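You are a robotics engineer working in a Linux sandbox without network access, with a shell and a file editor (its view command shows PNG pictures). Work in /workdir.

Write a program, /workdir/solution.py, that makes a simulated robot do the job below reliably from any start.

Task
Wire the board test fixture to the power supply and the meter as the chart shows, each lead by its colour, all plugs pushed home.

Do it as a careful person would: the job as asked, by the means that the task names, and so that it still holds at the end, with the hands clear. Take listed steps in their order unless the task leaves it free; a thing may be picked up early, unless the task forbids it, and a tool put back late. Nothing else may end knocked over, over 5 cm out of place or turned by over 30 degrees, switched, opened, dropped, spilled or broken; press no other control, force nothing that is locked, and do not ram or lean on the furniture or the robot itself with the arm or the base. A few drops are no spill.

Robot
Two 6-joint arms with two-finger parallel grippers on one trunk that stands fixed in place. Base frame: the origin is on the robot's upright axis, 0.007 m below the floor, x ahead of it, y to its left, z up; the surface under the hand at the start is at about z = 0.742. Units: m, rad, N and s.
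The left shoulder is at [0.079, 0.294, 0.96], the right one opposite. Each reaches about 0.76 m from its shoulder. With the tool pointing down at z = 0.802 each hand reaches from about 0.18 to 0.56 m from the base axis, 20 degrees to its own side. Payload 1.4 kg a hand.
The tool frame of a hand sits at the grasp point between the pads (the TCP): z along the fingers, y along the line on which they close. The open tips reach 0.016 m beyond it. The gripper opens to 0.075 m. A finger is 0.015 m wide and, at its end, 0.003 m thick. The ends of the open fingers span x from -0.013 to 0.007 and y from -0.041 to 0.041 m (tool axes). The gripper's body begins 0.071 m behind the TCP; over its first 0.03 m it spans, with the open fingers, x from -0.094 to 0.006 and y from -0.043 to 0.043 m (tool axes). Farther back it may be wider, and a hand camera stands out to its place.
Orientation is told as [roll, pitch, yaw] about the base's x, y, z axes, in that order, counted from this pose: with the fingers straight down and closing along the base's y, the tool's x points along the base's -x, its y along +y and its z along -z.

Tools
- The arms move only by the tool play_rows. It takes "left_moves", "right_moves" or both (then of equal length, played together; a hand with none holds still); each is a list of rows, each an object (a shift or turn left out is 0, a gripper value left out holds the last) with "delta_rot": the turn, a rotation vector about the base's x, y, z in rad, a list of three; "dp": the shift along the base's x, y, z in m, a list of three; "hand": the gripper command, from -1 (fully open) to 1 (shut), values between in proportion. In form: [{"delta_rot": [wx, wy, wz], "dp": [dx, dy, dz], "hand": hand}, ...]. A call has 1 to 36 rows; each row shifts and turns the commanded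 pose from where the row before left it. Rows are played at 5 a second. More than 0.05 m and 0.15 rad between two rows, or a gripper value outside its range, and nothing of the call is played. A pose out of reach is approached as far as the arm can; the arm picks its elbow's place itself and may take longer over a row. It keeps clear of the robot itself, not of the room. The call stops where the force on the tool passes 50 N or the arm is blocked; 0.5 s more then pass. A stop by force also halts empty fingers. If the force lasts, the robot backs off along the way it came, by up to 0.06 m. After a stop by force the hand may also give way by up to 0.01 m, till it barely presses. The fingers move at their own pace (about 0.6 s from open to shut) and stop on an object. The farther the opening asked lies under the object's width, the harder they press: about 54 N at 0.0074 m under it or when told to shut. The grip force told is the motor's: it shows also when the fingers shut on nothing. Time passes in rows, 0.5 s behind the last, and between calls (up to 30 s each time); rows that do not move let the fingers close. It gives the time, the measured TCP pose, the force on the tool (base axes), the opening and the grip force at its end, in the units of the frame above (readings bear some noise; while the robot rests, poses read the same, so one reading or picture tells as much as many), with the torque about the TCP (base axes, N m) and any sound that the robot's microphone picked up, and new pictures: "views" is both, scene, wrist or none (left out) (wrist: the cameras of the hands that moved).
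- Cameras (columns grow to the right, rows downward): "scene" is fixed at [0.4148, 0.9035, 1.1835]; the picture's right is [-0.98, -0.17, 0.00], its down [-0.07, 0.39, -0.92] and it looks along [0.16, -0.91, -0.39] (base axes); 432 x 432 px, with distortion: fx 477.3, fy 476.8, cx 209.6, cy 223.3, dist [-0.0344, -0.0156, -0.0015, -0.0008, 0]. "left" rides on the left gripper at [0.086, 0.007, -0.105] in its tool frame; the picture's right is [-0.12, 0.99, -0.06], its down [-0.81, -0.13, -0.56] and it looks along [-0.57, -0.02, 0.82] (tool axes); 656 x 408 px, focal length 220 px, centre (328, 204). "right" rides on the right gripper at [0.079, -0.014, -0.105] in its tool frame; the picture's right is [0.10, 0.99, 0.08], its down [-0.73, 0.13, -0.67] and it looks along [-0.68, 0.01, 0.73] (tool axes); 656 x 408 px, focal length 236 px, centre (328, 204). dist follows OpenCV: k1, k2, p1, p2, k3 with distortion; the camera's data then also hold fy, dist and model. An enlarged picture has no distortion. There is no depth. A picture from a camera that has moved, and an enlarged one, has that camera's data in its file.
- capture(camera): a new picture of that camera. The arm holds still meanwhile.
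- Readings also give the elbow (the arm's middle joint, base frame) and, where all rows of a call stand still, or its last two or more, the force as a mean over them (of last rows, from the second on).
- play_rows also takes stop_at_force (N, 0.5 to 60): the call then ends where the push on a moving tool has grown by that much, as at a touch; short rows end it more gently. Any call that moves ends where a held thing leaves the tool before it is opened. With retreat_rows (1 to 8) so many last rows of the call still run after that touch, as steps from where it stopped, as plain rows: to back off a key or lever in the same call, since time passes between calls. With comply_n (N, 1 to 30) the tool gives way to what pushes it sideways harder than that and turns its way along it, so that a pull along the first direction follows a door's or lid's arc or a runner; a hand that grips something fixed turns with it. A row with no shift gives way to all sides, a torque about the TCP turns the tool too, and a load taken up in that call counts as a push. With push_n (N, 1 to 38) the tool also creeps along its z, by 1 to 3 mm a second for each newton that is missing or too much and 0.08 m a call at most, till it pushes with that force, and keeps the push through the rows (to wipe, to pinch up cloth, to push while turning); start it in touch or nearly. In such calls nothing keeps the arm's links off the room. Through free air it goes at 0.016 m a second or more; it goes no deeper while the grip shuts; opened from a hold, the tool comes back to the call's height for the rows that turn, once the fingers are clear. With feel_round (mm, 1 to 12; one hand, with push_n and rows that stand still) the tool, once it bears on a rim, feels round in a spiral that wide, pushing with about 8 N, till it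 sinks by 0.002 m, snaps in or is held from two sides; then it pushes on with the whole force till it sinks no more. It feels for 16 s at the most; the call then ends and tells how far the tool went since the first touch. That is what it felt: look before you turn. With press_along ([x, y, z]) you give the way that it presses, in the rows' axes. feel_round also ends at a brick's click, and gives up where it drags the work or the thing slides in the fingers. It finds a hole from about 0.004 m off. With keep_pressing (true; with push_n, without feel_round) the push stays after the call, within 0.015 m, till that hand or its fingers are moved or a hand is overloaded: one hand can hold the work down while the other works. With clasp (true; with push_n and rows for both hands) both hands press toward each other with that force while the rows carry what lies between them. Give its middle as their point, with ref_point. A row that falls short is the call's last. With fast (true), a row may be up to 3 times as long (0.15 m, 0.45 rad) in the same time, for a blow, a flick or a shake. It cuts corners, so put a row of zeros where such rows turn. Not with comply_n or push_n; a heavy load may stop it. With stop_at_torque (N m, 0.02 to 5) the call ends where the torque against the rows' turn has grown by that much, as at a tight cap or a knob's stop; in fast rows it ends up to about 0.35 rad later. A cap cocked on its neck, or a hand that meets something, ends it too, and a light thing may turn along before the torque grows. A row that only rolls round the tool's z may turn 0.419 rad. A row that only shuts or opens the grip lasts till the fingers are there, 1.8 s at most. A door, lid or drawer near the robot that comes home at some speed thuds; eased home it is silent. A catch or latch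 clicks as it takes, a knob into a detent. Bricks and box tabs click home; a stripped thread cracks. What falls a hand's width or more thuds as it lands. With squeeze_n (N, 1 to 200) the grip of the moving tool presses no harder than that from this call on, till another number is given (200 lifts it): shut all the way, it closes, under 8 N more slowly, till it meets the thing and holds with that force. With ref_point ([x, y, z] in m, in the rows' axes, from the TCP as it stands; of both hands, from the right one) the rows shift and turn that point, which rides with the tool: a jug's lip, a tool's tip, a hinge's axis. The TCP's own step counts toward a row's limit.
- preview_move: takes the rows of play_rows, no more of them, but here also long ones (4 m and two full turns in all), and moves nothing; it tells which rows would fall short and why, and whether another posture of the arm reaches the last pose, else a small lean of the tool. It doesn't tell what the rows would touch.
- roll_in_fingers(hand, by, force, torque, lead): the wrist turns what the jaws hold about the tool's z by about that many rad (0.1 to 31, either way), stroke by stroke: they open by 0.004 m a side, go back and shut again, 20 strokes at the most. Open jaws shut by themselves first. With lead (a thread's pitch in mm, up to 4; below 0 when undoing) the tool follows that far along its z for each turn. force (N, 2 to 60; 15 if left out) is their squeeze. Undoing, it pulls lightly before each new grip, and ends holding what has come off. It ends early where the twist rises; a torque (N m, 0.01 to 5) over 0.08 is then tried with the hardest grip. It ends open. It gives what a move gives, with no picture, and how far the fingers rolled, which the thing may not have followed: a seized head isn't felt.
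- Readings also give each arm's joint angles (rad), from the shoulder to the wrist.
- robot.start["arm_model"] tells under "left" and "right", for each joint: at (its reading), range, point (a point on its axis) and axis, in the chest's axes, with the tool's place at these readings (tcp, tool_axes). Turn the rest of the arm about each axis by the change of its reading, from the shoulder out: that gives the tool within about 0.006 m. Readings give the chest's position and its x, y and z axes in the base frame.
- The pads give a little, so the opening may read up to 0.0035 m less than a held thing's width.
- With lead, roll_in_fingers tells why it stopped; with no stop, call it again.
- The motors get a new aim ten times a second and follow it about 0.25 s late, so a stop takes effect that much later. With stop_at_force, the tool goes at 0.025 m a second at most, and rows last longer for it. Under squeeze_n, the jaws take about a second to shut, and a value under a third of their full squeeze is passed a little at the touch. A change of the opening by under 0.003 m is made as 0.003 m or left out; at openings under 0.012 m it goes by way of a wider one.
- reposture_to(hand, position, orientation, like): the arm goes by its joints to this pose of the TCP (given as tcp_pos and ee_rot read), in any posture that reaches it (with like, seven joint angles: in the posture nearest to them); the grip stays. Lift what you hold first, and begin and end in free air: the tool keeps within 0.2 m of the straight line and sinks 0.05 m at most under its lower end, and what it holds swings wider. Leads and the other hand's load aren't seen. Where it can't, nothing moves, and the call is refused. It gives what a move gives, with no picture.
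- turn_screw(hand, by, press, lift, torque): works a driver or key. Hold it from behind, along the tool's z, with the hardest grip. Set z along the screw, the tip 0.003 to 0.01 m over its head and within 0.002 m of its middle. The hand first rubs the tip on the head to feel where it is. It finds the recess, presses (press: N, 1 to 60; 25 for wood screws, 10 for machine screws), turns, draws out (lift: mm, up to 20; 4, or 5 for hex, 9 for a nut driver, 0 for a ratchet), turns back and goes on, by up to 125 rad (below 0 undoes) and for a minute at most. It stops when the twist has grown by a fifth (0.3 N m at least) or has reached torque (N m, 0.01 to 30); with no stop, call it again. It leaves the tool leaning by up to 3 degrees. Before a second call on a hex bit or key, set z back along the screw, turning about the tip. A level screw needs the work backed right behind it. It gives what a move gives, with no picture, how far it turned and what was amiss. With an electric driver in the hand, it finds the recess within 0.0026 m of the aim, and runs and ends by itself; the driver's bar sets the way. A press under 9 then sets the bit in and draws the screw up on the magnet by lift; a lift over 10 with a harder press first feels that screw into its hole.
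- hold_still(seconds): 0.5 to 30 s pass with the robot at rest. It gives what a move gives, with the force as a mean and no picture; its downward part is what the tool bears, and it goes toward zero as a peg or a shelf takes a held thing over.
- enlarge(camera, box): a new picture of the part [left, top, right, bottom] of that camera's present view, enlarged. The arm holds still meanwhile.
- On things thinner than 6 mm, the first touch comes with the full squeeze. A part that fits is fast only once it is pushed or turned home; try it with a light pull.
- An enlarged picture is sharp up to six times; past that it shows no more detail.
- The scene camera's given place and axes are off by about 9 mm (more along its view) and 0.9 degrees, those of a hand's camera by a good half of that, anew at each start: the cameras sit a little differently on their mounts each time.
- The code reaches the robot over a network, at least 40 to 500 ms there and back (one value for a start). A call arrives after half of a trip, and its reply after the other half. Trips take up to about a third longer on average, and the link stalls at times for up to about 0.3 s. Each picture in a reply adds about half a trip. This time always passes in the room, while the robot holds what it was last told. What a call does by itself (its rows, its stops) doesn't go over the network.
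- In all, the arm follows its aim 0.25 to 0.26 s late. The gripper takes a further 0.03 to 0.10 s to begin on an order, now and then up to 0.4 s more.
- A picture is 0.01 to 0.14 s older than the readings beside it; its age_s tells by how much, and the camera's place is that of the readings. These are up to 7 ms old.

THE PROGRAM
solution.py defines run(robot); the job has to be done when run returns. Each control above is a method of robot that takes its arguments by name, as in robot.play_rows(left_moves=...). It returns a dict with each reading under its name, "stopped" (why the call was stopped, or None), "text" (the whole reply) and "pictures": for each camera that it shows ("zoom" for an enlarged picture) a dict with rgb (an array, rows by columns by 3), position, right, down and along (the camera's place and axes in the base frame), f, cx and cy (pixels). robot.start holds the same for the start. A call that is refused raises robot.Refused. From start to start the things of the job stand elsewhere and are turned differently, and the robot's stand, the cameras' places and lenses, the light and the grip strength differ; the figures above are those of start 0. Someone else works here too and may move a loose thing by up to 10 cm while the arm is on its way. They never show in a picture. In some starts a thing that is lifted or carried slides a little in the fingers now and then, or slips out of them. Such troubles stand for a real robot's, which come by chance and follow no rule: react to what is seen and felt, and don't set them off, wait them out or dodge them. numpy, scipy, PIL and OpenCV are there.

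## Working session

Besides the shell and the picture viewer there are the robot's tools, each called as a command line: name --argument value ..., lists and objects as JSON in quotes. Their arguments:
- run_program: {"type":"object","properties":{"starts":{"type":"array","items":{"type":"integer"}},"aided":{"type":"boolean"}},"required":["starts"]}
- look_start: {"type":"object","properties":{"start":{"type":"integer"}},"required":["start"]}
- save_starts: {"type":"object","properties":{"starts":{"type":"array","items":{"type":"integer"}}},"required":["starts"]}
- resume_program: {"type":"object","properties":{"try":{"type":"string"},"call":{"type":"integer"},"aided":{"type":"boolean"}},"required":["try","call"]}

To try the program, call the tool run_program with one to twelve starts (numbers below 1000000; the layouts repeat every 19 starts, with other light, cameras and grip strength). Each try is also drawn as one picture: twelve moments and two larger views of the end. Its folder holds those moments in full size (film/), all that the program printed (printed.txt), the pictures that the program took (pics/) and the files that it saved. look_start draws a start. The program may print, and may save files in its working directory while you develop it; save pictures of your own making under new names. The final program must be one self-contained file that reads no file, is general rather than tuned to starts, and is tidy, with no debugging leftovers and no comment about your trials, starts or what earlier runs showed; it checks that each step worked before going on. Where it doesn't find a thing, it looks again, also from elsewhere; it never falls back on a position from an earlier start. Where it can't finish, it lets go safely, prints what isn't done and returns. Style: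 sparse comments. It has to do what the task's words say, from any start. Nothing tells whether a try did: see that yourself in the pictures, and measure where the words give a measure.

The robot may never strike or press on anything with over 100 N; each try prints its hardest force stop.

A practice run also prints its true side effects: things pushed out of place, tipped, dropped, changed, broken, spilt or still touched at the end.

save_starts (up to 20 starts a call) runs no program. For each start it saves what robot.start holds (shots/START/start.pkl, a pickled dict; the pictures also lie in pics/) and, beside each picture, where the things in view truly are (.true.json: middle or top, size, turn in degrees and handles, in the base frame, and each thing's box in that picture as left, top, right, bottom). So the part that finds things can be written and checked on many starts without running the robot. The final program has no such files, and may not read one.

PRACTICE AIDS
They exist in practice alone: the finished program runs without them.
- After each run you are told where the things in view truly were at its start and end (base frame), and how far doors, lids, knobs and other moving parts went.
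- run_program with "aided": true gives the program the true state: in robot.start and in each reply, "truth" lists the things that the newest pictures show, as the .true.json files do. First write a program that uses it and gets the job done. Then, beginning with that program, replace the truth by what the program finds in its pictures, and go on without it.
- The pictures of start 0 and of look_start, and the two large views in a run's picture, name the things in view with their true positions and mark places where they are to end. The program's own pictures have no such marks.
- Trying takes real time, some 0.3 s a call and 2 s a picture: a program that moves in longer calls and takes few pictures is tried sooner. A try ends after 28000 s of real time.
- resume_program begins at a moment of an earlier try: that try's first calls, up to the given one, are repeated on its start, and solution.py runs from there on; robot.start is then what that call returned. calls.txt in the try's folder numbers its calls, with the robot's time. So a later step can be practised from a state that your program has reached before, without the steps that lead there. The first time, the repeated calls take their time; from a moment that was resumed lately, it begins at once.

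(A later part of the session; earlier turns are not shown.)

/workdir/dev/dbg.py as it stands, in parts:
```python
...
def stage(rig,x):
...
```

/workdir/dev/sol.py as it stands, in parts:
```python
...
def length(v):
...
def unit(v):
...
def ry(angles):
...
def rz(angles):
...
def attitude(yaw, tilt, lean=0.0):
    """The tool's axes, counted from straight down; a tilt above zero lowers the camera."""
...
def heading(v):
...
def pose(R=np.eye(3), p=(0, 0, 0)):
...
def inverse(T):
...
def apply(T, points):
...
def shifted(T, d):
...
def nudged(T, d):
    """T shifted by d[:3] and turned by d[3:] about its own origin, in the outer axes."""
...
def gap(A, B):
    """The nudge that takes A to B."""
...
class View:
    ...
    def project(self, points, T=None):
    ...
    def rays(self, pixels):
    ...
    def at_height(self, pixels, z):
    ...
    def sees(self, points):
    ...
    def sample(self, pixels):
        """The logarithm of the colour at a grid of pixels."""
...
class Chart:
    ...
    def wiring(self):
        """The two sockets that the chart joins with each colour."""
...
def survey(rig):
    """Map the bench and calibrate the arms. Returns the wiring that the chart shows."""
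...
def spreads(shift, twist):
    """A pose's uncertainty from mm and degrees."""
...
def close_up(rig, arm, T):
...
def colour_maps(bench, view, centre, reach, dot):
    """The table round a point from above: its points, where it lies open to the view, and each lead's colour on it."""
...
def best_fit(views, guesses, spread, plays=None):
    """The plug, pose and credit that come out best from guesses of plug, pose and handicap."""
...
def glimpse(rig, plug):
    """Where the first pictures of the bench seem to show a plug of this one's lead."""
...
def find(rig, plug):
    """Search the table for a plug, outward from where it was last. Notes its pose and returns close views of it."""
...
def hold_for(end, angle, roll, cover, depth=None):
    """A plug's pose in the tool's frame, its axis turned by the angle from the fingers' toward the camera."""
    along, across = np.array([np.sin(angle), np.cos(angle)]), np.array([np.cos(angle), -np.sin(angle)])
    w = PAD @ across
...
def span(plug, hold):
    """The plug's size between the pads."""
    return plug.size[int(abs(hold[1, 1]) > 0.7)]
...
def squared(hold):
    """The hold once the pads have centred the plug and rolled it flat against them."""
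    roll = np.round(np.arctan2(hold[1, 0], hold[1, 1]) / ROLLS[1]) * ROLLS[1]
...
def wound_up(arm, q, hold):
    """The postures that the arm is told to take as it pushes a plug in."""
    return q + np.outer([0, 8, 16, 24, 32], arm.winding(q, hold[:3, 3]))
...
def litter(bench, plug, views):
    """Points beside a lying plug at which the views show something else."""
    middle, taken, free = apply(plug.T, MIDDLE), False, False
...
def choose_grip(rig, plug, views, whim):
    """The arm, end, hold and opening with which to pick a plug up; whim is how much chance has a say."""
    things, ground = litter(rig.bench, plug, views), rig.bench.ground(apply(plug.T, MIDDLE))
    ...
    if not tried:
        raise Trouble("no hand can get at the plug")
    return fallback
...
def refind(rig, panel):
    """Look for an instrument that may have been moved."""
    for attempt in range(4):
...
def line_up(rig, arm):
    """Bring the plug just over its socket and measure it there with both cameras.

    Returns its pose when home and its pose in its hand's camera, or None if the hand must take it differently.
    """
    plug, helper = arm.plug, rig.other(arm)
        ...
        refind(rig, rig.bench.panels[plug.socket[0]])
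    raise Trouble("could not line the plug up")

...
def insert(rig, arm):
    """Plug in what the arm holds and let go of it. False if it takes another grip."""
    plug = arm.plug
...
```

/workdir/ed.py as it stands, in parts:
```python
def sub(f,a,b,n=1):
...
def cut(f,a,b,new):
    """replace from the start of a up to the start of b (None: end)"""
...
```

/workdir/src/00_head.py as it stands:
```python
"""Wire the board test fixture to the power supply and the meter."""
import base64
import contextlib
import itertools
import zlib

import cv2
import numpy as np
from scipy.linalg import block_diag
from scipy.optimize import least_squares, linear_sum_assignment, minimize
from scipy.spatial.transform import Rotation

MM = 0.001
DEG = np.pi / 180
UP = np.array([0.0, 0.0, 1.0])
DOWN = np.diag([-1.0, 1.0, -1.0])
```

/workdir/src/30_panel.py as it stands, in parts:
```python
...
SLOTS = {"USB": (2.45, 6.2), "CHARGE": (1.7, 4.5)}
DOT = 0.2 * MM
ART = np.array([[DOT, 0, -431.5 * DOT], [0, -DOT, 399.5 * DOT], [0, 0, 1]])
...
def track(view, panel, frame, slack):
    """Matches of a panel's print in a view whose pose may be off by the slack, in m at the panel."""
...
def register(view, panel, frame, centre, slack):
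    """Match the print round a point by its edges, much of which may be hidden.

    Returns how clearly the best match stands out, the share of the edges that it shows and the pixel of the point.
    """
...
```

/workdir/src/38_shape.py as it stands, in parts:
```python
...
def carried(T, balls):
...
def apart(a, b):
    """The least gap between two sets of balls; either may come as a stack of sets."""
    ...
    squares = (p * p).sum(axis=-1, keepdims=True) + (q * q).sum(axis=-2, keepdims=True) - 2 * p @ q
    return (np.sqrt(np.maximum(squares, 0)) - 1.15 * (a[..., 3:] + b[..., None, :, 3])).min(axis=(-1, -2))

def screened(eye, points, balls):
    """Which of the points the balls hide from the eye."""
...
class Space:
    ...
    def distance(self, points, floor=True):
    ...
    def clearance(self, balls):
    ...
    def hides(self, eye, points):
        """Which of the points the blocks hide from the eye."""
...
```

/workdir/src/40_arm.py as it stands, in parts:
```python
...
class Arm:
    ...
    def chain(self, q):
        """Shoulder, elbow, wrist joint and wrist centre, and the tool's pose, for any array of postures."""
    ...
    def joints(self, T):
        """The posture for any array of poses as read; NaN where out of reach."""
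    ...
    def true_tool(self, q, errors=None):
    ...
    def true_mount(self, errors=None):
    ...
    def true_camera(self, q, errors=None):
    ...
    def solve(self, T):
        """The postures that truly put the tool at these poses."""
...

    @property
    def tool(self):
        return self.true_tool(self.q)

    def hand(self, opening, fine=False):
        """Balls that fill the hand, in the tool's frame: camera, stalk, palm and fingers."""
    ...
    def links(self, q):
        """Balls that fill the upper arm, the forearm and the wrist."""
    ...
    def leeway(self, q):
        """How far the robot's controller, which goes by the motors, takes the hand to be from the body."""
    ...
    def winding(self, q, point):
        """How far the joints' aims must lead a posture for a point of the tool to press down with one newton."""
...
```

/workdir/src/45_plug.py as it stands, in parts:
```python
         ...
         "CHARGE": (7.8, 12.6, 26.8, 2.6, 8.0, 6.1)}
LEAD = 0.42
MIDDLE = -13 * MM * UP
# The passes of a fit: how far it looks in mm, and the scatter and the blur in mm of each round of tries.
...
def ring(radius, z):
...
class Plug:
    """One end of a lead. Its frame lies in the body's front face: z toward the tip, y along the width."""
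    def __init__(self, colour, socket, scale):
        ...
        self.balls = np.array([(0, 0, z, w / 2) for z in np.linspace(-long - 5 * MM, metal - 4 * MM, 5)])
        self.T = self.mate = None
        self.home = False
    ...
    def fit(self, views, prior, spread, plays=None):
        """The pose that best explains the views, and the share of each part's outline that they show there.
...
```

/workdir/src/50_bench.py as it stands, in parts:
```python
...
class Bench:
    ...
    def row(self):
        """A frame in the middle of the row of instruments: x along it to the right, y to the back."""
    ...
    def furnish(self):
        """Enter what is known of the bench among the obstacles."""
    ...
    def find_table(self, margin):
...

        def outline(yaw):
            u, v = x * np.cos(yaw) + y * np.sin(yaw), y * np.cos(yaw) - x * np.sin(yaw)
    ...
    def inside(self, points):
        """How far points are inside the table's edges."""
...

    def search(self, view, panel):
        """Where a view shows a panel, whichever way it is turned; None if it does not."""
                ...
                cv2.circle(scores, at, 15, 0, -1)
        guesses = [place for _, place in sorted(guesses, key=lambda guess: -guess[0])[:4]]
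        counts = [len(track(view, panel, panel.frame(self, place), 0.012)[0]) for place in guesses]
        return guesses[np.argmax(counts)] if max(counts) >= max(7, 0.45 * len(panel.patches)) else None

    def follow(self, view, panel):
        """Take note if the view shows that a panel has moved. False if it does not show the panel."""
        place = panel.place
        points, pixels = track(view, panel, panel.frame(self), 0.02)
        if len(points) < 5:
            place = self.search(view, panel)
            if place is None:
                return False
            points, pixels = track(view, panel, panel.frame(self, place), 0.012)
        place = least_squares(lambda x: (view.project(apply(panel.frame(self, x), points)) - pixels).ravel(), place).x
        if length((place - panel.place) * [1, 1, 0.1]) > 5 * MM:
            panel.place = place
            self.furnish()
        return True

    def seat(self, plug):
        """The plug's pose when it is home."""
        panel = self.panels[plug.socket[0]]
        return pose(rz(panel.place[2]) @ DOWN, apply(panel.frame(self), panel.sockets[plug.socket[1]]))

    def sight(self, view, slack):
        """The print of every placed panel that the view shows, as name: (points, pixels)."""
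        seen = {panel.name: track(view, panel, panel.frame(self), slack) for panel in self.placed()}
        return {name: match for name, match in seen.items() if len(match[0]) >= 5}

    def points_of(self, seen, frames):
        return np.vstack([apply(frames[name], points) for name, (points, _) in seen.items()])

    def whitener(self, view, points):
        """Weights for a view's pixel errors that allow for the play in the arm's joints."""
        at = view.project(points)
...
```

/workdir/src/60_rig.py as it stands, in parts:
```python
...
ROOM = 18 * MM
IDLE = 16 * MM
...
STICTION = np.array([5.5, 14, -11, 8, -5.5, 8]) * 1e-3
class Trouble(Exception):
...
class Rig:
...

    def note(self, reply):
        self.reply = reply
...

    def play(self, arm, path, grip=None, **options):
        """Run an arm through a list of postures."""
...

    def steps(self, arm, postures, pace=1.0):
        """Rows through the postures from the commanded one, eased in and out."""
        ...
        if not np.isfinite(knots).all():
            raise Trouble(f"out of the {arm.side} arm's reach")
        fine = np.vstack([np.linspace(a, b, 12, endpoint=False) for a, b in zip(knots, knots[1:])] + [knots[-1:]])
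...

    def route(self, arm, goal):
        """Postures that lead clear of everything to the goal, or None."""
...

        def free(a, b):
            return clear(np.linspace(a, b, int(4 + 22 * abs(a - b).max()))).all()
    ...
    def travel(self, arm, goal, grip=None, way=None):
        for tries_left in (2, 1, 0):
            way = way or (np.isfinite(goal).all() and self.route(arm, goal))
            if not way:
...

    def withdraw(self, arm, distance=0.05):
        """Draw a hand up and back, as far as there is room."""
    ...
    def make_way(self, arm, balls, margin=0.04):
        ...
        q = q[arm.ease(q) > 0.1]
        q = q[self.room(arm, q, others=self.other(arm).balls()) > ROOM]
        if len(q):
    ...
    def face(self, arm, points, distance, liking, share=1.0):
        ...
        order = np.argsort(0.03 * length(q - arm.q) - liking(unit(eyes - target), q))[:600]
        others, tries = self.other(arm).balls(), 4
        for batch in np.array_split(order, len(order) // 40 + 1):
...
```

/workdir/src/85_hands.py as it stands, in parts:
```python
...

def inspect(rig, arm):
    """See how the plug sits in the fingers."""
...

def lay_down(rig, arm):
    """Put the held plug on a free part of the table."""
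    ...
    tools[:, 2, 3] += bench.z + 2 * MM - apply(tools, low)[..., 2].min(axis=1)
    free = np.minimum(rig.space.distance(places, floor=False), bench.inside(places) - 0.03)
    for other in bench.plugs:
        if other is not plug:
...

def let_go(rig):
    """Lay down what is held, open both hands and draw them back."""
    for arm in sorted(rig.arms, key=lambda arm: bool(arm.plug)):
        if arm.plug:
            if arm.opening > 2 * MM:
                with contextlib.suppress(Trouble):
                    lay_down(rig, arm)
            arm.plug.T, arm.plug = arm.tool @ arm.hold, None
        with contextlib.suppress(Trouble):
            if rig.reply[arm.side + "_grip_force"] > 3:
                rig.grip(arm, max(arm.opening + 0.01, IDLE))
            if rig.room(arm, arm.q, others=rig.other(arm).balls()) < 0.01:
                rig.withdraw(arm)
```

View /workdir/v/a.png

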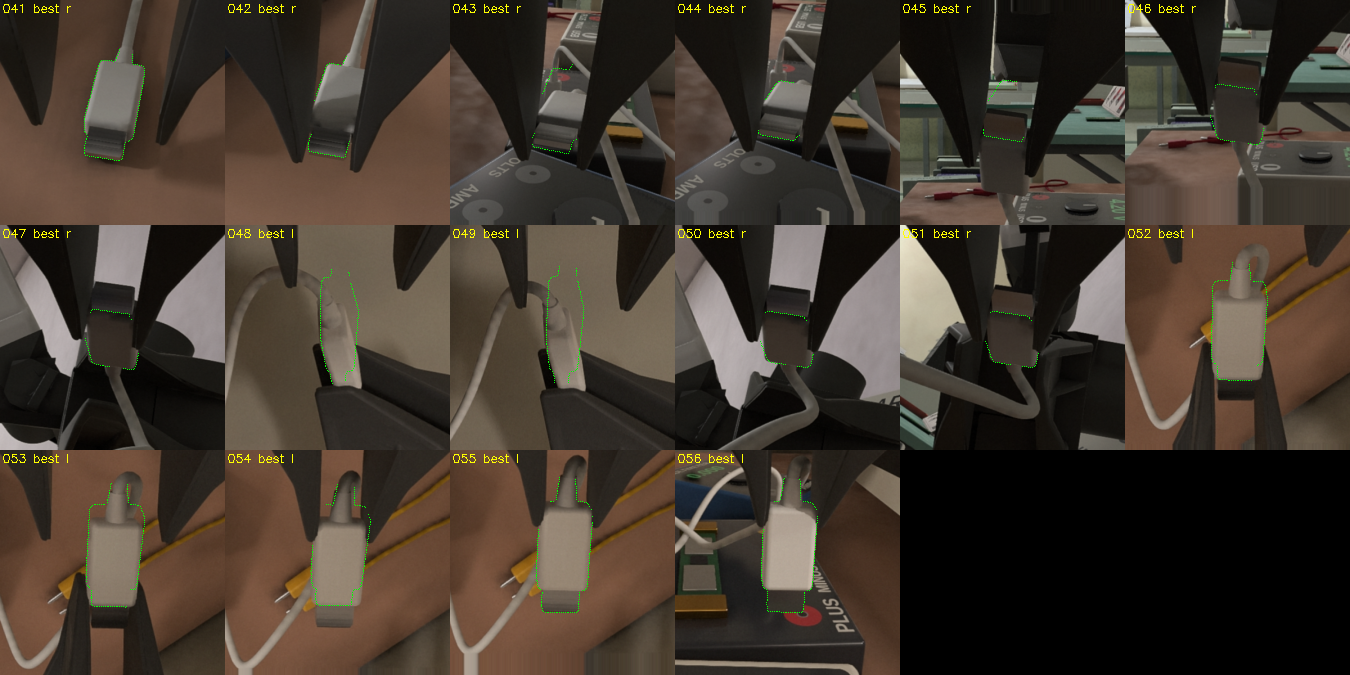

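```bash
cd /workdir && cat > /tmp/e.py <<'E'
import sys; sys.path.insert(0,'/workdir')
from ed import *
sub('src/00_head.py','import zlib','import re\nimport zlib')
# ---- rig
cut('src/60_rig.py','    def play(','    def steps(','''    def play(self, arm, path, grip=None):
        """Run an arm through a list of postures."""
        self.heard, aims = "", [arm.aim]
        for T in arm.chain(np.array(path))[1]:
            last, step = aims[-1], gap(aims[-1], T)
            count = int(max(length(step[:3]) / 0.049, length(step[3:]) / 0.149)) + 1
            aims += [nudged(last, step * (i + 1) / count) for i in range(count)]
        steps = np.round([gap(a, b) for a, b in zip(aims, aims[1:])], 7)
        for first in range(0, len(steps), 36):
            rows = [{"dp": step[:3].tolist(), "delta_rot": step[3:].tolist()} for step in steps[first:first + 36]]
            if grip is not None:
                rows[0]["hand"] = float(np.clip(1 - 2 * grip / 0.075, -1, 1))
            self.take(self.robot.play_rows(**{arm.side + "_moves": rows}))
            self.heard += " ".join(re.findall(r"^heard.*", self.reply["text"], re.MULTILINE))
            short = re.search(r"\\(row (\\d+):.*short by ([\\d.]+) m", self.reply["text"])
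            if self.reply["stopped"]:
                arm.aim = arm.read
                raise Trouble(f"the {arm.side} arm was stopped")
            if short:
                i = first + int(short[1]) - 1
                arm.aim = nudged(aims[i], steps[i] * max(0, 1 - (float(short[2]) + MM) / (length(steps[i, :3]) + MM)))
                raise Trouble(f"the {arm.side} arm fell short")
            arm.aim = aims[first + len(rows)]

''')
sub('src/60_rig.py','def note(self','def take(self')
cut('src/60_rig.py','    def route(','        def free(','''    def route(self, arm, goal, careful=True):
        """Postures that lead clear of everything to the goal, or None. A careful route also spares the leads."""
        start, other = arm.joints(arm.aim), self.other(arm)
        others = np.vstack([other.balls(), carried(other.tool, other.load)])
        ends = np.array([start, goal])

        def margins(q):
            hand = carried(arm.true_tool(q), np.vstack([arm.hand(arm.opening), arm.load]))
            return np.c_[self.room(arm, q, None, arm.load, others), ROOM + careful * apart(hand, self.bench.loops())]

        tight = margins(ends)

        def clear(q):
            need = np.minimum((tight + 0.08 * length(q[:, None] - ends)[..., None]).min(axis=1), ROOM) - 2 * MM
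            good = (arm.ease(q) > min(0.04, arm.ease(ends).min() - 0.001)) & (margins(q) > need).all(axis=1)
            if arm.plug and (careful or arm.plug.mate.home):
                slack = arm.plug.slack(arm.true_tool(np.vstack([ends, q])) @ arm.hold)
                good &= slack[2:] > min(0, slack[:2].min()) - 0.01
            return good

''')
sub('src/60_rig.py','(np.isfinite(goal).all() and self.route(arm, goal))','(np.isfinite(goal).all() and (self.route(arm, goal) or self.route(arm, goal, careful=False)))')
sub('src/60_rig.py','    def withdraw(','''    def settle(self, arm, T, point, tolerance):
        """Glide to a pose until a point of the tool is there. Returns the offset that makes up for a lead's pull."""
        offset = np.zeros(3)
        for _ in range(5):
            self.glide(arm, shifted(T, offset))
            miss = apply(T, point) - apply(arm.tool, point)
            if length(miss * [1, 1, 0.4]) < tolerance:
                break
            offset = np.clip(offset + 0.6 * miss, -6 * MM, 6 * MM)
        return offset

    def withdraw(''')
sub('src/60_rig.py','''        q = q[self.room(arm, q, others=self.other(arm).balls()) > ROOM]''','''        q = q[self.room(arm, q, others=self.obstacles(arm)) > ROOM]''')
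sub('src/60_rig.py','others, tries = self.other(arm).balls(), 4','others, tries = self.obstacles(arm), 4')
sub('src/60_rig.py','    def take(self','''    def obstacles(self, arm):
        return np.vstack([self.other(arm).balls(), self.bench.loops()])

    def take(self''')
sub('src/40_arm.py','    def hand(self','''    @property
    def load(self):
        return carried(self.hold, self.plug.balls) if self.plug else np.zeros((0, 4))

    def hand(self''')
sub('src/38_shape.py','.min(axis=(-1, -2))','.min(axis=(-1, -2), initial=1)')
# ---- bench
cut('src/50_bench.py','        guesses = [place for _, place in sorted','    def seat(','''        guesses = [place for _, place in sorted(guesses, key=lambda guess: -guess[0])[:4]]
        counts = [len(track(view, panel, panel.frame(self, place), 0.012)[0]) for place in guesses]
        return guesses[np.argmax(counts)] if max(counts) >= max(least, share * len(panel.patches)) else None

    def align(self, view, panel, place, point):
        """How clearly a view shows a panel's print round a point, and the place near this one at which it does."""
        def match(twist):
            frame = panel.frame(self, place + [0, 0, twist])
            centre = apply(frame, point)
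            clarity, strength, pixel = register(view, panel, frame, centre, 0.02)
            return strength - abs(twist), clarity, place + np.r_[(view.at_height(pixel, centre[2]) - centre)[:2], twist]

        matches = [match(twist * DEG) for twist in (0, -2, 2)]
        if matches[0][1] < CLEAR or matches[0][0] < max(matches[1][0], matches[2][0]):
            matches += [match(twist * DEG) for twist in (-12, -9, -7, -5, -3.5, -1, 1, 3.5, 5, 7, 9, 12)]
        return max(matches, key=lambda match: match[0])[1:]

    def follow(self, view, panel, point):
        """Take note if the view shows that a panel has moved. False if it does not show the panel."""
        clarity, place = self.align(view, panel, panel.place, point)
        if clarity < CLEAR:
            place = self.search(view, panel, 4, 0.25)
            if place is not None:
                clarity, place = self.align(view, panel, place, point)
        if clarity >= CLEAR and length((place - panel.place) * [1, 1, 0.15]) > 4.5 * MM:
            panel.place = place
            self.furnish()
        return clarity >= CLEAR

    def loops(self):
        """Balls round the arches that the leads make over their sockets."""
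        return np.reshape([np.r_[plug.T[:3, 3] + 0.04 * UP, 0.048] for plug in self.plugs if plug.home], (-1, 4))

''')
sub('src/50_bench.py','def search(self, view, panel):','def search(self, view, panel, least=7, share=0.45):')
sub('src/30_panel.py','DOT = 0.2','CLEAR = 1.8\nDOT = 0.2')
sub('src/30_panel.py','the share of the edges that it shows and','its strength and')
# ---- plug
cut('src/45_plug.py','        self.T = self.mate = None','    def outline(','''        self.T = self.mate = self.grips = None
        self.tether = LEAD
        self.seen = self.standing = self.home = False

    def __str__(self):
        return f"{self.colour} lead to {self.socket[0]} {self.socket[1]}"

    def slack(self, T):
        """How much farther than these poses the plug may go from the lead's other end."""
        return self.tether - length(T[..., :3, 3] - self.mate.T[:3, 3])

    def purity(self, view, T):
        """The share of the body that the view shows in one colour."""
        points = apply(T, BULK * self.size)
        colours = view.sample(view.project(points[view.sees(points)] if view.sees(points).any() else points)[None])[0]
        d = colours - np.median(colours, axis=0)
        return np.mean((length(d - d.mean(axis=1, keepdims=True)) < 0.3) & (abs(d.mean(axis=1)) < 0.45))

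''')
sub('src/45_plug.py','LEAD = 0.42\n','''# How far apart the ends of a lead may be held.
LEAD = 0.33
BULK = np.array(list(itertools.product((-0.3, 0, 0.3), (-0.3, 0, 0.3), np.linspace(-0.9, -0.1, 12))))
''')
E
python3 /tmp/e.py
cat > src/80_plan.py <<'E'
# ---------------------------------------------------------------- choosing grips

PAD = np.array([(x, z) for z in range(-10, 17) for x in np.linspace(z - 21, 6, 20)]) * MM
# How far behind the front face a grip's cover ends: two hands fit on the body with a gap between them.
COVER = {"front": 9.5 * MM, "rear": 13.5 * MM}
OTHER_END = {"front": "rear", "rear": "front"}
ROLLS = np.arange(4) * 90 * DEG
STANDOFF = 50 * MM
GAPE = 18 * MM


def hold_for(end, angle, roll, cover=None, depth=None):
    """A plug's pose in the tool's frame, its axis turned by the angle from the fingers' toward the camera."""
    along, across = np.array([np.sin(angle), np.cos(angle)]), np.array([np.cos(angle), -np.sin(angle)])
    w = PAD @ across
    middle = 10 * MM * across[1] if depth is None else w.min() + depth if angle > 0 else w.max() - depth
    band = PAD[abs(w - middle) < 7 * MM] @ along
    x, z = along * ((band.max() if end == "rear" else band.min()) + (cover or COVER[end])) + across * middle
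    return pose(ry(angle) @ rz(roll), (x, 0, z))


def cover_of(arm):
    x, y, z = apply(inverse(arm.hold), np.insert(PAD, 1, arm.hold[1, 3], axis=1)).T
    band = z[np.hypot(x, y) < np.hypot(x, y).min() + 7 * MM]
    return -(band.max() if arm.end == "rear" else band.min())


def span(plug, hold):
    """The plug's size between the pads."""
    return plug.size[int(abs(hold[1, 1]) > abs(hold[1, 0]))]


def fingertips(tools, opening):
    return apply(tools, [(x * MM, y * (opening + 5 * MM), 16 * MM) for x in (-5, 6) for y in (-0.5, 0.5)])


def backed(hold, end, distance):
    """Where the plug is in the tool's frame when the open hand has drawn back from it and from its cord."""
    way = UP + hold[:3, 2] * (1 if end == "rear" else -1)
    return shifted(hold, distance * unit([1, 0, 0.6] if end == "rear" and hold[2, 2] > 0.7 else way))


def raised(tool, height):
    return shifted(tool, height * unit(2 * UP - tool[:3, 2]))


def squared(hold):
    """The hold once the pads have centred the plug and rolled it flat against them."""
    roll = np.round(np.arctan2(hold[1, 0], hold[1, 1]) / ROLLS[1]) * ROLLS[1]
    return pose(ry(np.arctan2(hold[0, 2], hold[2, 2])) @ rz(roll), hold[:3, 3] * [1, 0, 1])


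def wound_up(arm, q, hold):
    """The postures that the arm is told to take as it pushes a plug in."""
    return q + np.outer([0, 8, 16, 24, 32], arm.winding(q, hold[:3, 3]))


def insertion(rig, arm, plug, hold):
    """The cost and the pose in its socket of the best way to push a plug in with this hold, or None."""
    home = plug.T if plug.standing else rig.bench.seat(plug)
    seats = home @ pose(rz(np.arange(0, 360, 360 if plug.standing else 10 if plug.kind == "banana" else 180) * DEG))
    tools = seats @ inverse(hold)
    low, high = arm.solve(np.array([tools, shifted(tools, 0.04 * UP)]))
    ease = np.minimum(arm.ease(low), arm.ease(high))
    eyes = apply(tools, arm.mount[:3, 3])
    costs = (0.08 / np.clip(ease, 0.01, 0.4) + 0.2 * unit(eyes - home[:3, 3]) @ rig.bench.seat(plug)[:3, 1]
             + 0.3 * abs(low[:, 4] - np.pi / 2) + 0.5 * rig.space.hides(home[:3, 3] + 2 * MM * UP, eyes))
    for i in sorted(np.flatnonzero(ease > 0.06), key=lambda i: costs[i]):
        wound = wound_up(arm, low[i], hold)
        strain = length((wound[-1] - low[i])[3:])
        if (strain < 0.5 and arm.ease(wound).min() > 0.03 and arm.leeway(wound).min() > 4 * MM
                and rig.fits(arm, low[i], span(plug, hold) + 8 * MM) and rig.room(arm, high[i], 0.02) > 8 * MM):
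            return costs[i] + strain + 9 * strain ** 2, seats[i]
    return None


def sweep(arm, plug, hold, end):
    """A hand's balls in the plug's frame as it opens and draws back, the wider the farther they are from the plug."""
    balls = np.array([carried(inverse(backed(hold, end, back * STANDOFF)), arm.hand(span(plug, hold) + wider * GAPE, True))
                      for back, wider in ((0, 0), (0, 1), (0.25, 1), (0.6, 1), (1, 1))])
    balls[..., 3] += 0.07 * np.maximum(length(balls[..., :3] + 0.01 * UP) - 0.02, 0)
    return balls


def compatible(a, b):
    return all(min(apart(a[0], j), apart(i, b[0])) > MM for i, j in zip(a, b))


def rate_grips(rig, plug):
    """For each arm and end of a plug: the cost, angle and roll of the grips that lead on to the socket."""
    grips = {}
    for arm in rig.arms:
        rear = [(way[0], angle, roll + half) for angle in np.array([6, 14, 22, 30, 38]) * DEG for roll in ROLLS[:2]
                for way in [insertion(rig, arm, plug, hold_for("rear", angle, roll))] if way for half in (0, np.pi)]
        taking = [(cost, sweep(arm, plug, hold_for("rear", *grip), "rear")) for cost, *grip in sorted(rear)]
        front = []
        for (cost, angle), roll in itertools.product(((0.65, 100), (0.55, 180), (0.5, -160), (0.5, -135), (0.55, -105)), ROLLS):
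            giving = sweep(rig.other(arm), plug, hold_for("front", angle * DEG, roll), "front")
            best = list(itertools.islice((cost for cost, balls in taking if compatible(giving, balls)), 3))
            if best:
                front.append((cost + np.mean(best) + 0.2 * (3 - len(best)), angle * DEG, roll))
        grips[arm, "rear"], grips[rig.other(arm), "front"] = rear, front
    return grips


def meeting(rig, giver, plug, given, end, cover=None):
    """How the other hand can take that end of a plug: the grip's cost, both postures and the hold, or None."""
    taker, draw, loops = rig.other(giver), rig.random.uniform, rig.bench.loops()
    giving = sweep(giver, plug, given, OTHER_END[end])
    holds = [(cost, hold_for(end, angle, roll, cover)) for cost, angle, roll in plug.grips[taker, end]]
    holds = [(cost, hold) for cost, hold in holds if compatible(giving, sweep(taker, plug, hold, end))]
    goal = (plug.mate.T if plug.mate.home else rig.bench.seat(plug))[:2, 3]
    way = plug.T[:2, 3] - goal
    near = np.r_[goal + way * min(0.9, 0.24 / (length(way) + MM)), rig.bench.z + 0.11]
    for count, scatter, ceiling in ((8000, 0.08, 0.24), (40000, 0.15, 0.32)) if holds else ():
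        places = np.c_[near[:2] + rig.random.normal(0, scatter, (count, 2)), rig.bench.z + draw(0.07, ceiling, count)]
        R = attitude(heading(places - giver.shoulder) + draw(-2.4, 2.4, count), draw(-1.4, 1.7, count), draw(-1.4, 1.4, count))
        poses = pose(R @ given[:3, :3], places)
        q = giver.joints(poses @ inverse(given))
        keep = np.flatnonzero((giver.ease(q) > 0.2) & (plug.slack(poses) > 0) & (rig.bench.inside(places) > 0.07)
                              & (rig.space.distance(places) > 0.05) & (apart(carried(poses, plug.balls), loops) > 0.01))
        poses, q = poses[keep], q[keep]
        base = (8 * length(poses[:, :3, 3] - near) + 0.15 * length(q - giver.q) + 0.1 / np.minimum(giver.ease(q), 0.6)
                + 0.4 * np.maximum(-poses[:, 2, 2], 0))
        options = []
        for cost, hold in holds:
            tools = poses @ inverse(hold)
            ease = taker.ease(taker.joints(tools))
            from_above = unit(apply(tools, taker.mount[:3, 3]) - poses[:, :3, 3])[:, 2]
            costs = base + 2 * cost + 0.1 / np.clip(ease, 0.01, 0.6) - 0.4 * from_above + 100 * (ease < 0.2)
            options += [(costs[i], cost, poses[i], hold) for i in np.argsort(costs)[:100] if ease[i] > 0.2]
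        options.sort(key=lambda option: option[0])
        for first in range(0, len(options), 50):
            _, costs, T, chosen = map(np.array, zip(*options[first:first + 50]))
            a = giver.solve(T @ inverse(np.array([[given], [backed(given, OTHER_END[end], STANDOFF)]])))
            b = taker.solve(T @ inverse(np.array([chosen, [backed(hold, end, STANDOFF) for hold in chosen]])))
            good = (giver.ease(a) > 0.12) & (taker.ease(b) > 0.12)
            a, b = np.nan_to_num(a), np.nan_to_num(b)
            room = np.min([rig.room(giver, a, 0.03, others=taker.links(b[0])), apart(giver.balls(a), loops) + ROOM,
                           rig.room(taker, b, 0.03, others=giver.links(a[0])), apart(taker.balls(b), loops) + ROOM], axis=0)
            for i in np.flatnonzero((good & (room > ROOM)).all(axis=0)):
                return costs[i], a[0, i], b[1, i], chosen[i]
    return None


def litter(bench, plug, views):
    """Points beside a lying plug at which the views show something else."""
    middle, taken, free = apply(plug.T, MIDDLE), False, False
    for view in views:
        own = plug.fit([view], plug.T, spreads(2, 1))[0]
        view.T = shifted(view.T, middle - apply(own, MIDDLE))
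        points, bare, maps = colour_maps(bench, view, middle, 0.036, 1.5 * MM)
        bare &= ~screened(view.eye, points, carried(plug.T, plug.balls * [1, 1, 1, 1.35]))
        taken |= bare & (sum(maps.values()) > 0.5)
        free |= bare & (sum(maps.values()) < 0.3)
    return points[taken & ~free]


def ways_to_grip(rig, plug, things, skew):
    """Cost, arm, end, hold and opening of grips on a lying plug, with the hand turned off square by the skew."""
    ground = min(rig.bench.ground(apply(plug.T, MIDDLE)), apply(plug.T, plug.parts[0])[:, 2].min())
    for end, roll, lean in itertools.product(COVER, ROLLS, np.arange(-24, 25, 12) * DEG):
        depth = plug.size[int(abs(np.sin(roll)) > 0.5)] / 2
        holds = np.array([hold_for(end, a, roll, None, depth if abs(np.sin(a)) > 0.7 else None)
                          for a in np.arange(-175, 180, 10) * DEG])
        pivot, width = pose(p=apply(plug.T, -(5 if end == "front" else 20) * MM * UP)), span(plug, holds[0])
        tools = pivot @ pose(rz(skew)) @ inverse(pivot) @ plug.T @ inverse(holds @ pose(rz(lean)))
        tools = tools[tools[:, 2, 2] < -0.5]
        for arm, (gape, narrow) in itertools.product(rig.arms, ((16 * MM, 0), (10 * MM, 0.2), (6 * MM, 0.5))):
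            opening = width + gape + 0.015 * abs(skew)
            lift = np.maximum(ground - fingertips(tools, opening)[..., 2].min(axis=1) - MM, 0)
            x, y, z = np.moveaxis(apply(inverse(tools), things), -1, 0)
            crowd = ((x < 8 * MM) & (x > z - 23 * MM) & (abs(y) < opening / 2 + 4 * MM)).sum(axis=1)
            ease = arm.ease(arm.joints(tools))
            costs = (narrow + 0.3 * np.sqrt(crowd) + 1.5 * abs(lean) + 2 * abs(skew) + 200 * lift
                     + 0.06 / np.clip(ease, 0.01, 0.4) + 1.5 * (1 + tools[:, 2, 2]))
            for i in np.flatnonzero((ease > 0.06) & (lift < 3 * MM)):
                yield costs[i], arm, end, inverse(shifted(tools[i], lift[i] * UP)) @ plug.T, opening


def choose_grip(rig, plug, views, whim):
    """The arm, end, hold and opening with which to pick a plug up; whim is how much chance has a say."""
    things, dead_end = litter(rig.bench, plug, views), 5.0
    options = [option for skew in (0, 20, -20, 40, -40) for option in ways_to_grip(rig, plug, things, skew * DEG)]
    onward = {(rig.other(arm), OTHER_END[end]): min(grips, default=[dead_end])[0] for (arm, end), grips in plug.grips.items()}
    hopes = [cost + onward[arm, end] + rig.random.normal(0, whim) for cost, arm, end, _, _ in options]
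    best, least, tried = None, np.inf, set()
    for i in np.argsort(hopes):
        _, arm, end, hold, opening = options[i]
        if hopes[i] > least - 0.1 or len(tried) > 14:
            break
        key, tool = (arm, end, (squared(hold)[:3, :3].round(1) + 0).tobytes()), plug.T @ inverse(hold)
        if key in tried or rig.space.clearance(carried(tool, arm.hand(opening)[:21])) < 0:
            continue
        q = arm.solve(np.array([raised(tool, height) for height in (4 * MM, 0.04)]))
        if arm.ease(q).min() > 0.06 and rig.fits(arm, q[0], opening) and rig.room(arm, q[1], opening) > 4 * MM:
            tried.add(key)
            plan = meeting(rig, arm, plug, squared(hold), OTHER_END[end])
            total = hopes[i] - onward[arm, end] + (plan[0] if plan else dead_end)
            if total < least:
                best, least = options[i][1:], total
    if best is None:
        raise Trouble("no hand can get at the plug")
    return best
E
cat > /tmp/e.py <<'E'
import sys; sys.path.insert(0,'/workdir')
from ed import *
cut('src/85_hands.py','def inspect(','def lay_down(','''def refit(view, plug, T, spread, tool):
    """A held plug's pose and credit, allowing that it may have slid or swung between the fingers of that tool."""
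    slides = [pose(p=slide * MM * UP) for slide in (0, -6, 6)]
    _, best, score = best_fit([view], [(plug, T @ slide, 0.04 * bool(i)) for i, slide in enumerate(slides)], spread)
    if score < 0.55:
        pivot = tool @ pose(p=0.01 * UP)
        swings = [pivot @ pose(ry(angle * DEG)) @ inverse(pivot) for angle in range(-75, 76, 15)]
        _, moved, _ = best_fit([view], [(plug, swing @ T, 0) for swing in swings], 1.5 * spread)
        _, moved, better = best_fit([view], [(plug, moved @ slide, 0) for slide in slides], spread)
        if better > max(score + 0.12, 0.5):
            return moved, better
    return best if score > 0.3 else T, score


def inspect(rig, arm):
    """See how the plug sits in the fingers."""
    if not gripping(arm, arm.plug, arm.hold):
        raise Trouble("the plug has slipped out of the fingers")
    T, closing = arm.tool @ arm.hold, abs(arm.hold[1, :3])
    T, _ = refit(close_up(rig, arm, T), arm.plug, T, spreads(2.5 - 1.7 * closing, 1.2 + 5 * closing), arm.tool)
    arm.hold = inverse(arm.tool) @ T


def grasp(rig, plug, arm, end, hold, opening):
    def look_again(doubt):
        upright = abs(plug.T[2, :3])
        spread = spreads(doubt * (1 - 0.7 * upright), 1 + 2 * upright)
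        _, T, score = best_fit([close_up(rig, arm, plug.T)], [(plug, plug.T, 0)], spread)
        if score < 0.4:
            raise Trouble("the plug is no longer where it was")
        plug.T = T
        return T @ inverse(hold)

    tool = plug.T @ inverse(hold)
    above = arm.solve(raised(tool, 0.04))
    rig.make_way(rig.other(arm), arm.balls(above))
    rig.travel(arm, above, opening)
    rig.glide(arm, raised(tool, 0.018), 2)
    tool = look_again(3)
    ground = apply(plug.T, plug.parts[0])[:, 2].min()
    # Touching the table with the fingertips gives the deepest grip, and the plug's true height.
    touch = fingertips(tool, opening)[:, 2].min() < ground + 1.5 * MM and ground < rig.bench.ground(plug.T[:3, 3]) + 3 * MM
    rig.glide(arm, shifted(tool, -2.5 * MM * touch * UP), pace=0.1)
    plug.T = shifted(plug.T, touch * np.clip((arm.tool - tool)[2, 3], -2 * MM, 2 * MM) * UP)
    tool = look_again(1.5)
    if length((tool - arm.tool)[:3, 3] @ tool[:3, :3] * [1, 0.5, 1]) > 1.3 * MM:
        rig.settle(arm, shifted(tool, 2 * MM * touch * UP), 0.01 * UP, MM)
        rig.glide(arm, shifted(tool, -MM * touch * UP), 0.6)
    rig.grip(arm, 0)
    say("grip", arm.opening)
    if not gripping(arm, plug, hold):
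        raise Trouble("the fingers did not close on the plug")
    arm.plug, arm.hold, arm.end = plug, squared(hold), end


def hand_over(rig, giver):
    """The other hand takes the plug by its free end."""
    taker, plug, end = rig.other(giver), giver.plug, OTHER_END[giver.end]
    for _ in range(3):
        cover = cover_of(giver) + COVER[end] - COVER[giver.end]
        cover = min(cover, COVER[end]) if end == "front" else max(cover, COVER[end])
        plan, planned = abs(cover - COVER[end]) < 5 * MM and meeting(rig, giver, plug, giver.hold, end, cover), giver.hold
        if not plan:
            raise Trouble("the other hand can't take the plug")
        _, offer, wait, hold = plan
        rig.make_way(taker, giver.balls(offer))
        rig.travel(giver, offer)
        rig.glide(giver, giver.true_tool(offer))
        rig.travel(taker, wait, span(plug, hold) + GAPE)
        inspect(rig, giver)
        if shift_between(planned, giver.hold) < 3 * MM:
            break
    T = giver.tool @ giver.hold
    for back, shake, doubt in ((22 * MM, 2, 3), (0, 1.3, 1.5)):
        rig.glide(taker, T @ inverse(backed(hold, end, back)), shake)
        T, _ = refit(close_up(rig, taker, T), plug, T, spreads(doubt, doubt), giver.tool)
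    if shift_between(taker.tool @ hold, T) > 1.2 * MM:
        rig.glide(taker, T @ inverse(hold))
    rig.grip(taker, 0)
    say("take", taker.opening)
    taker.hold, taker.end = hold, end
    keeper = taker if gripping(taker, plug, hold) else giver
    leaver = rig.other(keeper)
    keeper.plug, leaver.plug = plug, None
    rig.grip(leaver, span(plug, leaver.hold) + GAPE)
    rig.glide(leaver, leaver.tool @ leaver.hold @ inverse(backed(leaver.hold, leaver.end, STANDOFF)), 0, 0.25)
    inspect(rig, keeper)


''')
sub('src/85_hands.py','''    free = np.minimum(rig.space.distance(places, floor=False), bench.inside(places) - 0.03)
''','''    free = np.min([rig.space.distance(places, floor=False), bench.inside(places) - 0.03, places[:, 0] - 0.22], axis=0)
''')
cut('src/85_hands.py','def let_go(',None,'''def let_go(rig):
    """Lay down what is held, open both hands and draw them back."""
    for arm in sorted(rig.arms, key=lambda arm: bool(arm.plug)):
        if arm.plug:
            if arm.opening > 2 * MM and not arm.plug.standing:
                with contextlib.suppress(Trouble):
                    lay_down(rig, arm)
            arm.plug.T, arm.plug = arm.tool @ arm.hold, None
        if rig.reply[arm.side + "_grip_force"] > 3:
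            rig.grip(arm, max(arm.opening + 0.01, IDLE))
        with contextlib.suppress(Trouble):
            if rig.room(arm, arm.q, others=rig.obstacles(arm)) < 0.01:
                rig.withdraw(arm, 0.07)
''')
E
python3 /tmp/e.py
cat > src/88_insert.py <<'E'
# ---------------------------------------------------------------- plugging in

FLEX = 0.12 * MM
PUSHES = (7, 12, 17, 21, 25, 30, 35, 39)


def socket_view(rig, arm, plug):
    """A picture of the plug's socket. Where the print round it shows, the picture's pose is corrected by that."""
    panel, place = rig.bench.panels[plug.socket[0]], rig.bench.seat(plug)[:3, 3]
    view = rig.look(arm, place + 0.012 * UP, length(place - arm.true_camera(arm.q)[:3, 3]) / 0.06)
    clarity, _, pixel = register(view, panel, panel.frame(rig.bench), place, 0.012)
    view.anchored = clarity > CLEAR
    say("socket", (pixel - view.project(place)) * length(place - view.eye) / view.f, arm.side, round(clarity, 1))
    if view.anchored:
        ray = view.rays(pixel)
        view.T = pose(view.T[:3, :3], place - ray * ((place - view.eye) @ ray))
    return view


def refind(rig, panel, point):
    """Look for an instrument that may have been moved."""
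    for attempt in range(3):
        middle = apply(panel.frame(rig.bench), [0, 0, 0.02])
        arm = min(rig.arms, key=lambda arm: length(arm.shoulder - middle) + bool(arm.plug))
        slant = unit(UP + rig.random.normal(0, 0.2 * attempt, 3))
        if rig.face(arm, middle + ring(0.07, 0), (0.24, 0.45), lambda directions, q: directions @ slant, 0.6):
            if rig.bench.follow(rig.look(arm), panel, point):
                return


def line_up(rig, arm, whim):
    """Bring the plug just over its socket and measure it there with both cameras.

    Returns its pose when home and its pose in its hand's camera, or None if the hand must take it differently.
    """
    plug, helper, panel = arm.plug, rig.other(arm), rig.bench.panels[arm.plug.socket[0]]
    for _ in range(4):
        way, planned, place = insertion(rig, arm, plug, arm.hold), arm.hold, panel.place
        if way is None:
            return None
        home, socket = way[1], panel.sockets[plug.socket[1]]
        q = arm.solve(shifted(home, np.outer([0.1, 0.085, 0.07, 0.055, 0.04], UP)) @ inverse(arm.hold))
        above = next((q for q in q if arm.ease(q) > 0.06 and rig.room(arm, q) > 0.012), q[-1])
        rig.make_way(helper, arm.balls(np.array([above, q[-1]])).reshape(-1, 4))
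        rig.travel(arm, above)
        inspect(rig, arm)
        if not rig.bench.follow(rig.look(arm, home[:3, 3], 2.2), panel, socket):
            refind(rig, panel, socket)
        if shift_between(planned, arm.hold) > 4 * MM or panel.place is not place:
            continue
        rig.glide(arm, shifted(home, (plug.metal + 7 * MM) * UP) @ inverse(arm.hold), 2, 0.25)
        points = home[:3, 3] + np.vstack([np.outer(np.linspace(5 * MM, plug.metal + 0.014, 12), UP), ring(0.02, 8 * MM)[::3]])
        eyes, views = [arm.true_camera(arm.q)[:3, 3]], []

        def liking(directions, q):
            alike = (directions @ unit(eyes - home[:3, 3]).T).max(axis=1)
            return rig.random.normal(0, whim, len(q)) - np.maximum(alike - 0.4, 0) - abs(directions[:, 2] - 0.6)

        while len(eyes) < 3 and not views and rig.face(helper, points, (0.2, 0.45), liking, 0.85):
            view = socket_view(rig, helper, plug)
            eyes.append(view.eye)
            views += [view] * int(view.anchored)
        rig.make_way(helper, arm.balls(wound_up(arm, arm.q, arm.hold)).reshape(-1, 4), 0.03)
        views.append(socket_view(rig, arm, plug))
        guess = views[-1].T @ inverse(arm.true_mount()) @ arm.hold
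        plays = [0.2 * MM if view.anchored else 2 * MM for view in views]
        _, T, score = best_fit(views, [(plug, guess, 0)], spreads(1.5, 2.5), plays)
        if views[0].anchored:
            T = T if score > 0.25 else guess
            return home, inverse(arm.tool) @ T, inverse(views[-1].T) @ T
    raise Trouble("could not line the plug up")


def stir(rig, arm, home, hold):
    """Circle the tip just over the panel, to move any cord off the socket."""
    tool = shifted(home, (arm.plug.metal + MM) * UP) @ inverse(hold)
    rig.glide(arm, tool)
    radii = np.minimum(np.arange(1, 31) * 0.7 * MM, 14 * MM)
    path = arm.solve(shifted(tool, rz(np.arange(30) * 35 * DEG)[..., 0] * radii[:, None]))
    path = path[(arm.ease(path) > 0.03) & (arm.leeway(np.nan_to_num(path)) > 4 * MM)]
    rig.play(arm, np.vstack([path + np.outer((-1) ** np.arange(len(path)), STICTION), arm.solve(tool)]))


def poise(rig, arm, home, hold, in_camera):
    """Steer the tip to the very mouth of the socket. Returns the hold as seen there, and the aim's offset."""
    plug = arm.plug
    hover = shifted(home, (plug.metal + 2 * MM) * UP)
    rig.glide(arm, hover @ inverse(hold))
    view = socket_view(rig, arm, plug)
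    if view.anchored:
        _, T, score = best_fit([view], [(plug, view.T @ in_camera, 0)], spreads(0.4, 0.6))
        hold = inverse(arm.tool) @ (T if score > 0.25 else view.T @ in_camera)
    return hold, rig.settle(arm, hover @ inverse(hold), apply(hold, plug.metal * UP), 0.45 * MM)


def push(rig, arm, home, hold, offset):
    """Push the plug down, harder and harder until it snaps in. Returns how far from home it then seems to be."""
    plug, tip = arm.plug, apply(hold, arm.plug.metal * UP)

    def depth():
        return apply(inverse(home) @ arm.tool, tip)[2]

    def press(depths, forces):
        """The joints' aims are wound up so that the force goes straight down."""
        q = arm.solve(shifted(home, offset + np.outer(plug.metal - depths, UP)) @ inverse(hold)) + np.zeros((len(forces), 1))
        if not np.isfinite(q).all():
            raise Trouble(f"out of the {arm.side} arm's reach")
        shake = np.r_[(-1) ** np.arange(len(q) - 1), 0]
        rig.play(arm, q + np.outer(forces, arm.winding(q[0], tip)) + np.outer(shake, STICTION))

    say("hover", apply(inverse(home) @ arm.tool, tip), offset)
    plug.standing, reached, force = True, depth(), 3
    try:
        press(np.maximum(np.array([-1, 0, 1, 1, 1, 1]) * MM, reached), [0, 0, 1, 2, 3, 3])
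        for force in PUSHES:
            press(min(depth() + MM, plug.metal + FLEX * force), [force - 2] + [force] * 4)
            say(force, apply(inverse(home) @ arm.tool, tip), arm.force)
            reached = min(depth() - FLEX * force, plug.metal - 0.1 * MM)
            if "snap" in rig.heard or (force > (15 if plug.kind == "banana" else 24) and reached < 1.5 * MM):
                break
    except Trouble:
        force = 0 if rig.reply["stopped"] else max(force - 5, 0)
    snapped = "snap" in rig.heard
    press(np.linspace(depth(), reached, 6), force * np.linspace(0.9, 0, 6) ** 2)
    return 0.0 if snapped or "snap" in rig.heard else plug.metal - reached


def release(rig, arm, home, proud):
    """Let go of a plug that stands in its socket."""
    plug = arm.plug
    plug.T, plug.home, arm.plug = shifted(home, proud * UP), proud == 0, None
    rig.grip(arm, span(plug, arm.hold) + 0.012)
    rig.withdraw(arm, 0.09)
    rig.bench.furnish()


def insert(rig, arm):
    """Plug in what the arm holds and let go of it. False if it takes another grip."""
    plug = arm.plug
    for attempt in range(4):
        lined = line_up(rig, arm, 0.1 * attempt)
        if lined is None:
            return False
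        home, hold, in_camera = lined
        if attempt % 2:
            stir(rig, arm, home, hold)
        aim = shifted(home, np.r_[rig.random.normal(0, 0.3 * MM * (attempt > 1), 2), 0])
        hold, offset = poise(rig, arm, aim, hold, in_camera)
        proud = push(rig, arm, aim, hold, offset)
        if proud < 0.45 * plug.metal:
            release(rig, arm, home, proud)
            return True
        rig.glide(arm, shifted(home, (plug.metal + 0.01) * UP) @ inverse(hold), 0, 0.06)
        plug.standing = False
    return False


def examine(rig, plug):
    """Look whether a plug stands in its socket, and whether it is home."""
    seat = rig.bench.seat(plug)
    home = pose(rz(heading(plug.T[:3, 1]) - np.pi / 2) @ DOWN, seat[:3, 3])
    points, heights = home[:3, 3] + np.vstack([ring(0.011, 8 * MM)[::2], ring(0.011, 0.02)[::2]]), []
    for attempt in range(5):
        slant = unit(UP - rz(2.4 * attempt) @ seat[:3, 1])
        for arm in sorted(rig.arms, key=lambda arm: length(arm.shoulder - home[:3, 3] - 0.1 * slant)):
            if rig.face(arm, points, (0.19, 0.3), lambda directions, q: directions @ slant, 0.7):
                break
        else:
            continue
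        view = socket_view(rig, arm, plug)
        spread, play = spreads(np.array([0.2, 0.2, 2]), np.array([1, 1, 8])), [0.2 * MM if view.anchored else 2 * MM]
        T, shown = max((plug.fit([view], shifted(home, rise * plug.metal * UP), spread, play) for rise in (0, 0.3, 0.6)),
                       key=lambda fit: fit[1][0] - 8 * abs(fit[0] - home)[2, 3])
        note("examine", plug, [view], home, T, shown)
        if shown[0] * plug.purity(view, T) > 0.42:
            heights.append((T - home)[2, 3])
            if min(heights) < MM or len(heights) > 2:
                break
    plug.T = shifted(home, min(heights, default=0) * UP)
    plug.standing, plug.home = bool(heights), min(heights, default=1) < MM
    rig.bench.furnish()


def push_again(rig, plug, whim):
    """Take hold of a plug that stands proud in its socket, and push it home."""
    holds = [hold_for("rear", angle * DEG, roll) for angle in (8, 18, 28) for roll in ROLLS]
    ways = [(way[0] + rig.random.normal(0, whim), arm, hold) for arm in rig.arms for hold in holds
            for way in [insertion(rig, arm, plug, hold)] if way]
    if not ways:
        raise Trouble("no hand can get at the plug")
    _, arm, hold = min(ways, key=lambda way: way[0])
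    grasp(rig, plug, arm, "rear", hold, span(plug, hold) + 0.014)
    home = pose(plug.T[:3, :3], rig.bench.seat(plug)[:3, 3])
    hold = inverse(arm.tool) @ shifted(home, (plug.T - home)[2, 3] * UP)
    release(rig, arm, home, push(rig, arm, home, hold, np.zeros(3)))
E
cat > src/95_run.py <<'E'
# ---------------------------------------------------------------- the job

def connect(rig, plug, whim):
    """Pick a plug up, pass it between the hands until one holds it from behind, and plug it in."""
    plug.grips = rate_grips(rig, plug)
    if not any(plug.grips.values()):
        raise Trouble("its socket is out of reach")
    views = find(rig, plug)
    reach = length((rig.bench.seat(plug) - plug.mate.T)[:3, 3] + 0.1 * UP)
    plug.tether = LEAD if plug.mate.home else max(LEAD, reach + 0.02)
    arm, *grip = choose_grip(rig, plug, views, whim)
    grasp(rig, plug, arm, *grip)
    rig.withdraw(arm)
    inspect(rig, arm)
    for _ in range(7):
        arm = next(arm for arm in rig.arms if arm.plug)
        stage(rig, arm)
        if arm.end == "rear" and arm.hold[2, 2] > 0.6 and 4 * MM < cover_of(arm) < 20 * MM and insert(rig, arm):
            return
        hand_over(rig, arm)
    raise Trouble("the plug did not go in")


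def list_plugs(rig, wiring):
    """The plugs in the order of work: the leads nearest the instruments first, each to its nearer socket first."""
    bench, leads = rig.bench, []
    for colour, sockets in wiring.items():
        a, b = (Plug(colour, socket, bench.scale) for socket in sockets)
        a.mate, b.mate = b, a
        a.T = b.T = glimpse(rig, a)
        leads.append(sorted((a, b), key=lambda plug: length((bench.seat(plug) - plug.T)[:3, 3])))
    leads.sort(key=lambda lead: (lead[0].kind == "banana", abs(apply(inverse(bench.row()), lead[0].T[:3, 3])[0])))
    return [plug for lead in leads for plug in lead]


def work_on(rig, plug, whim):
    """One try at bringing a plug home."""
    stage(rig, plug)
    try:
        let_go(rig)
        if plug.standing:
            examine(rig, plug)
        if not plug.home:
            (push_again if plug.standing else connect)(rig, plug, whim)
    except Trouble as trouble:
        print(f"{plug}: {trouble}")


def wire(rig):
    plugs = rig.bench.plugs
    for turn_number in range(3):
        for plug, attempt in itertools.product(plugs, range(4)):
            if not plug.home:
                work_on(rig, plug, 0.12 * (attempt + turn_number))
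        let_go(rig)
        for plug in sorted(plugs, key=lambda plug: plug.T[1, 3]):
            if plug.standing:
                examine(rig, plug)
        if all(plug.home for plug in plugs):
            return


def run(robot):
    rig = Rig(robot)
    rig.bench.plugs = list_plugs(rig, survey(rig))
    wire(rig)
E
./build.sh
```

```text
(no output)
```

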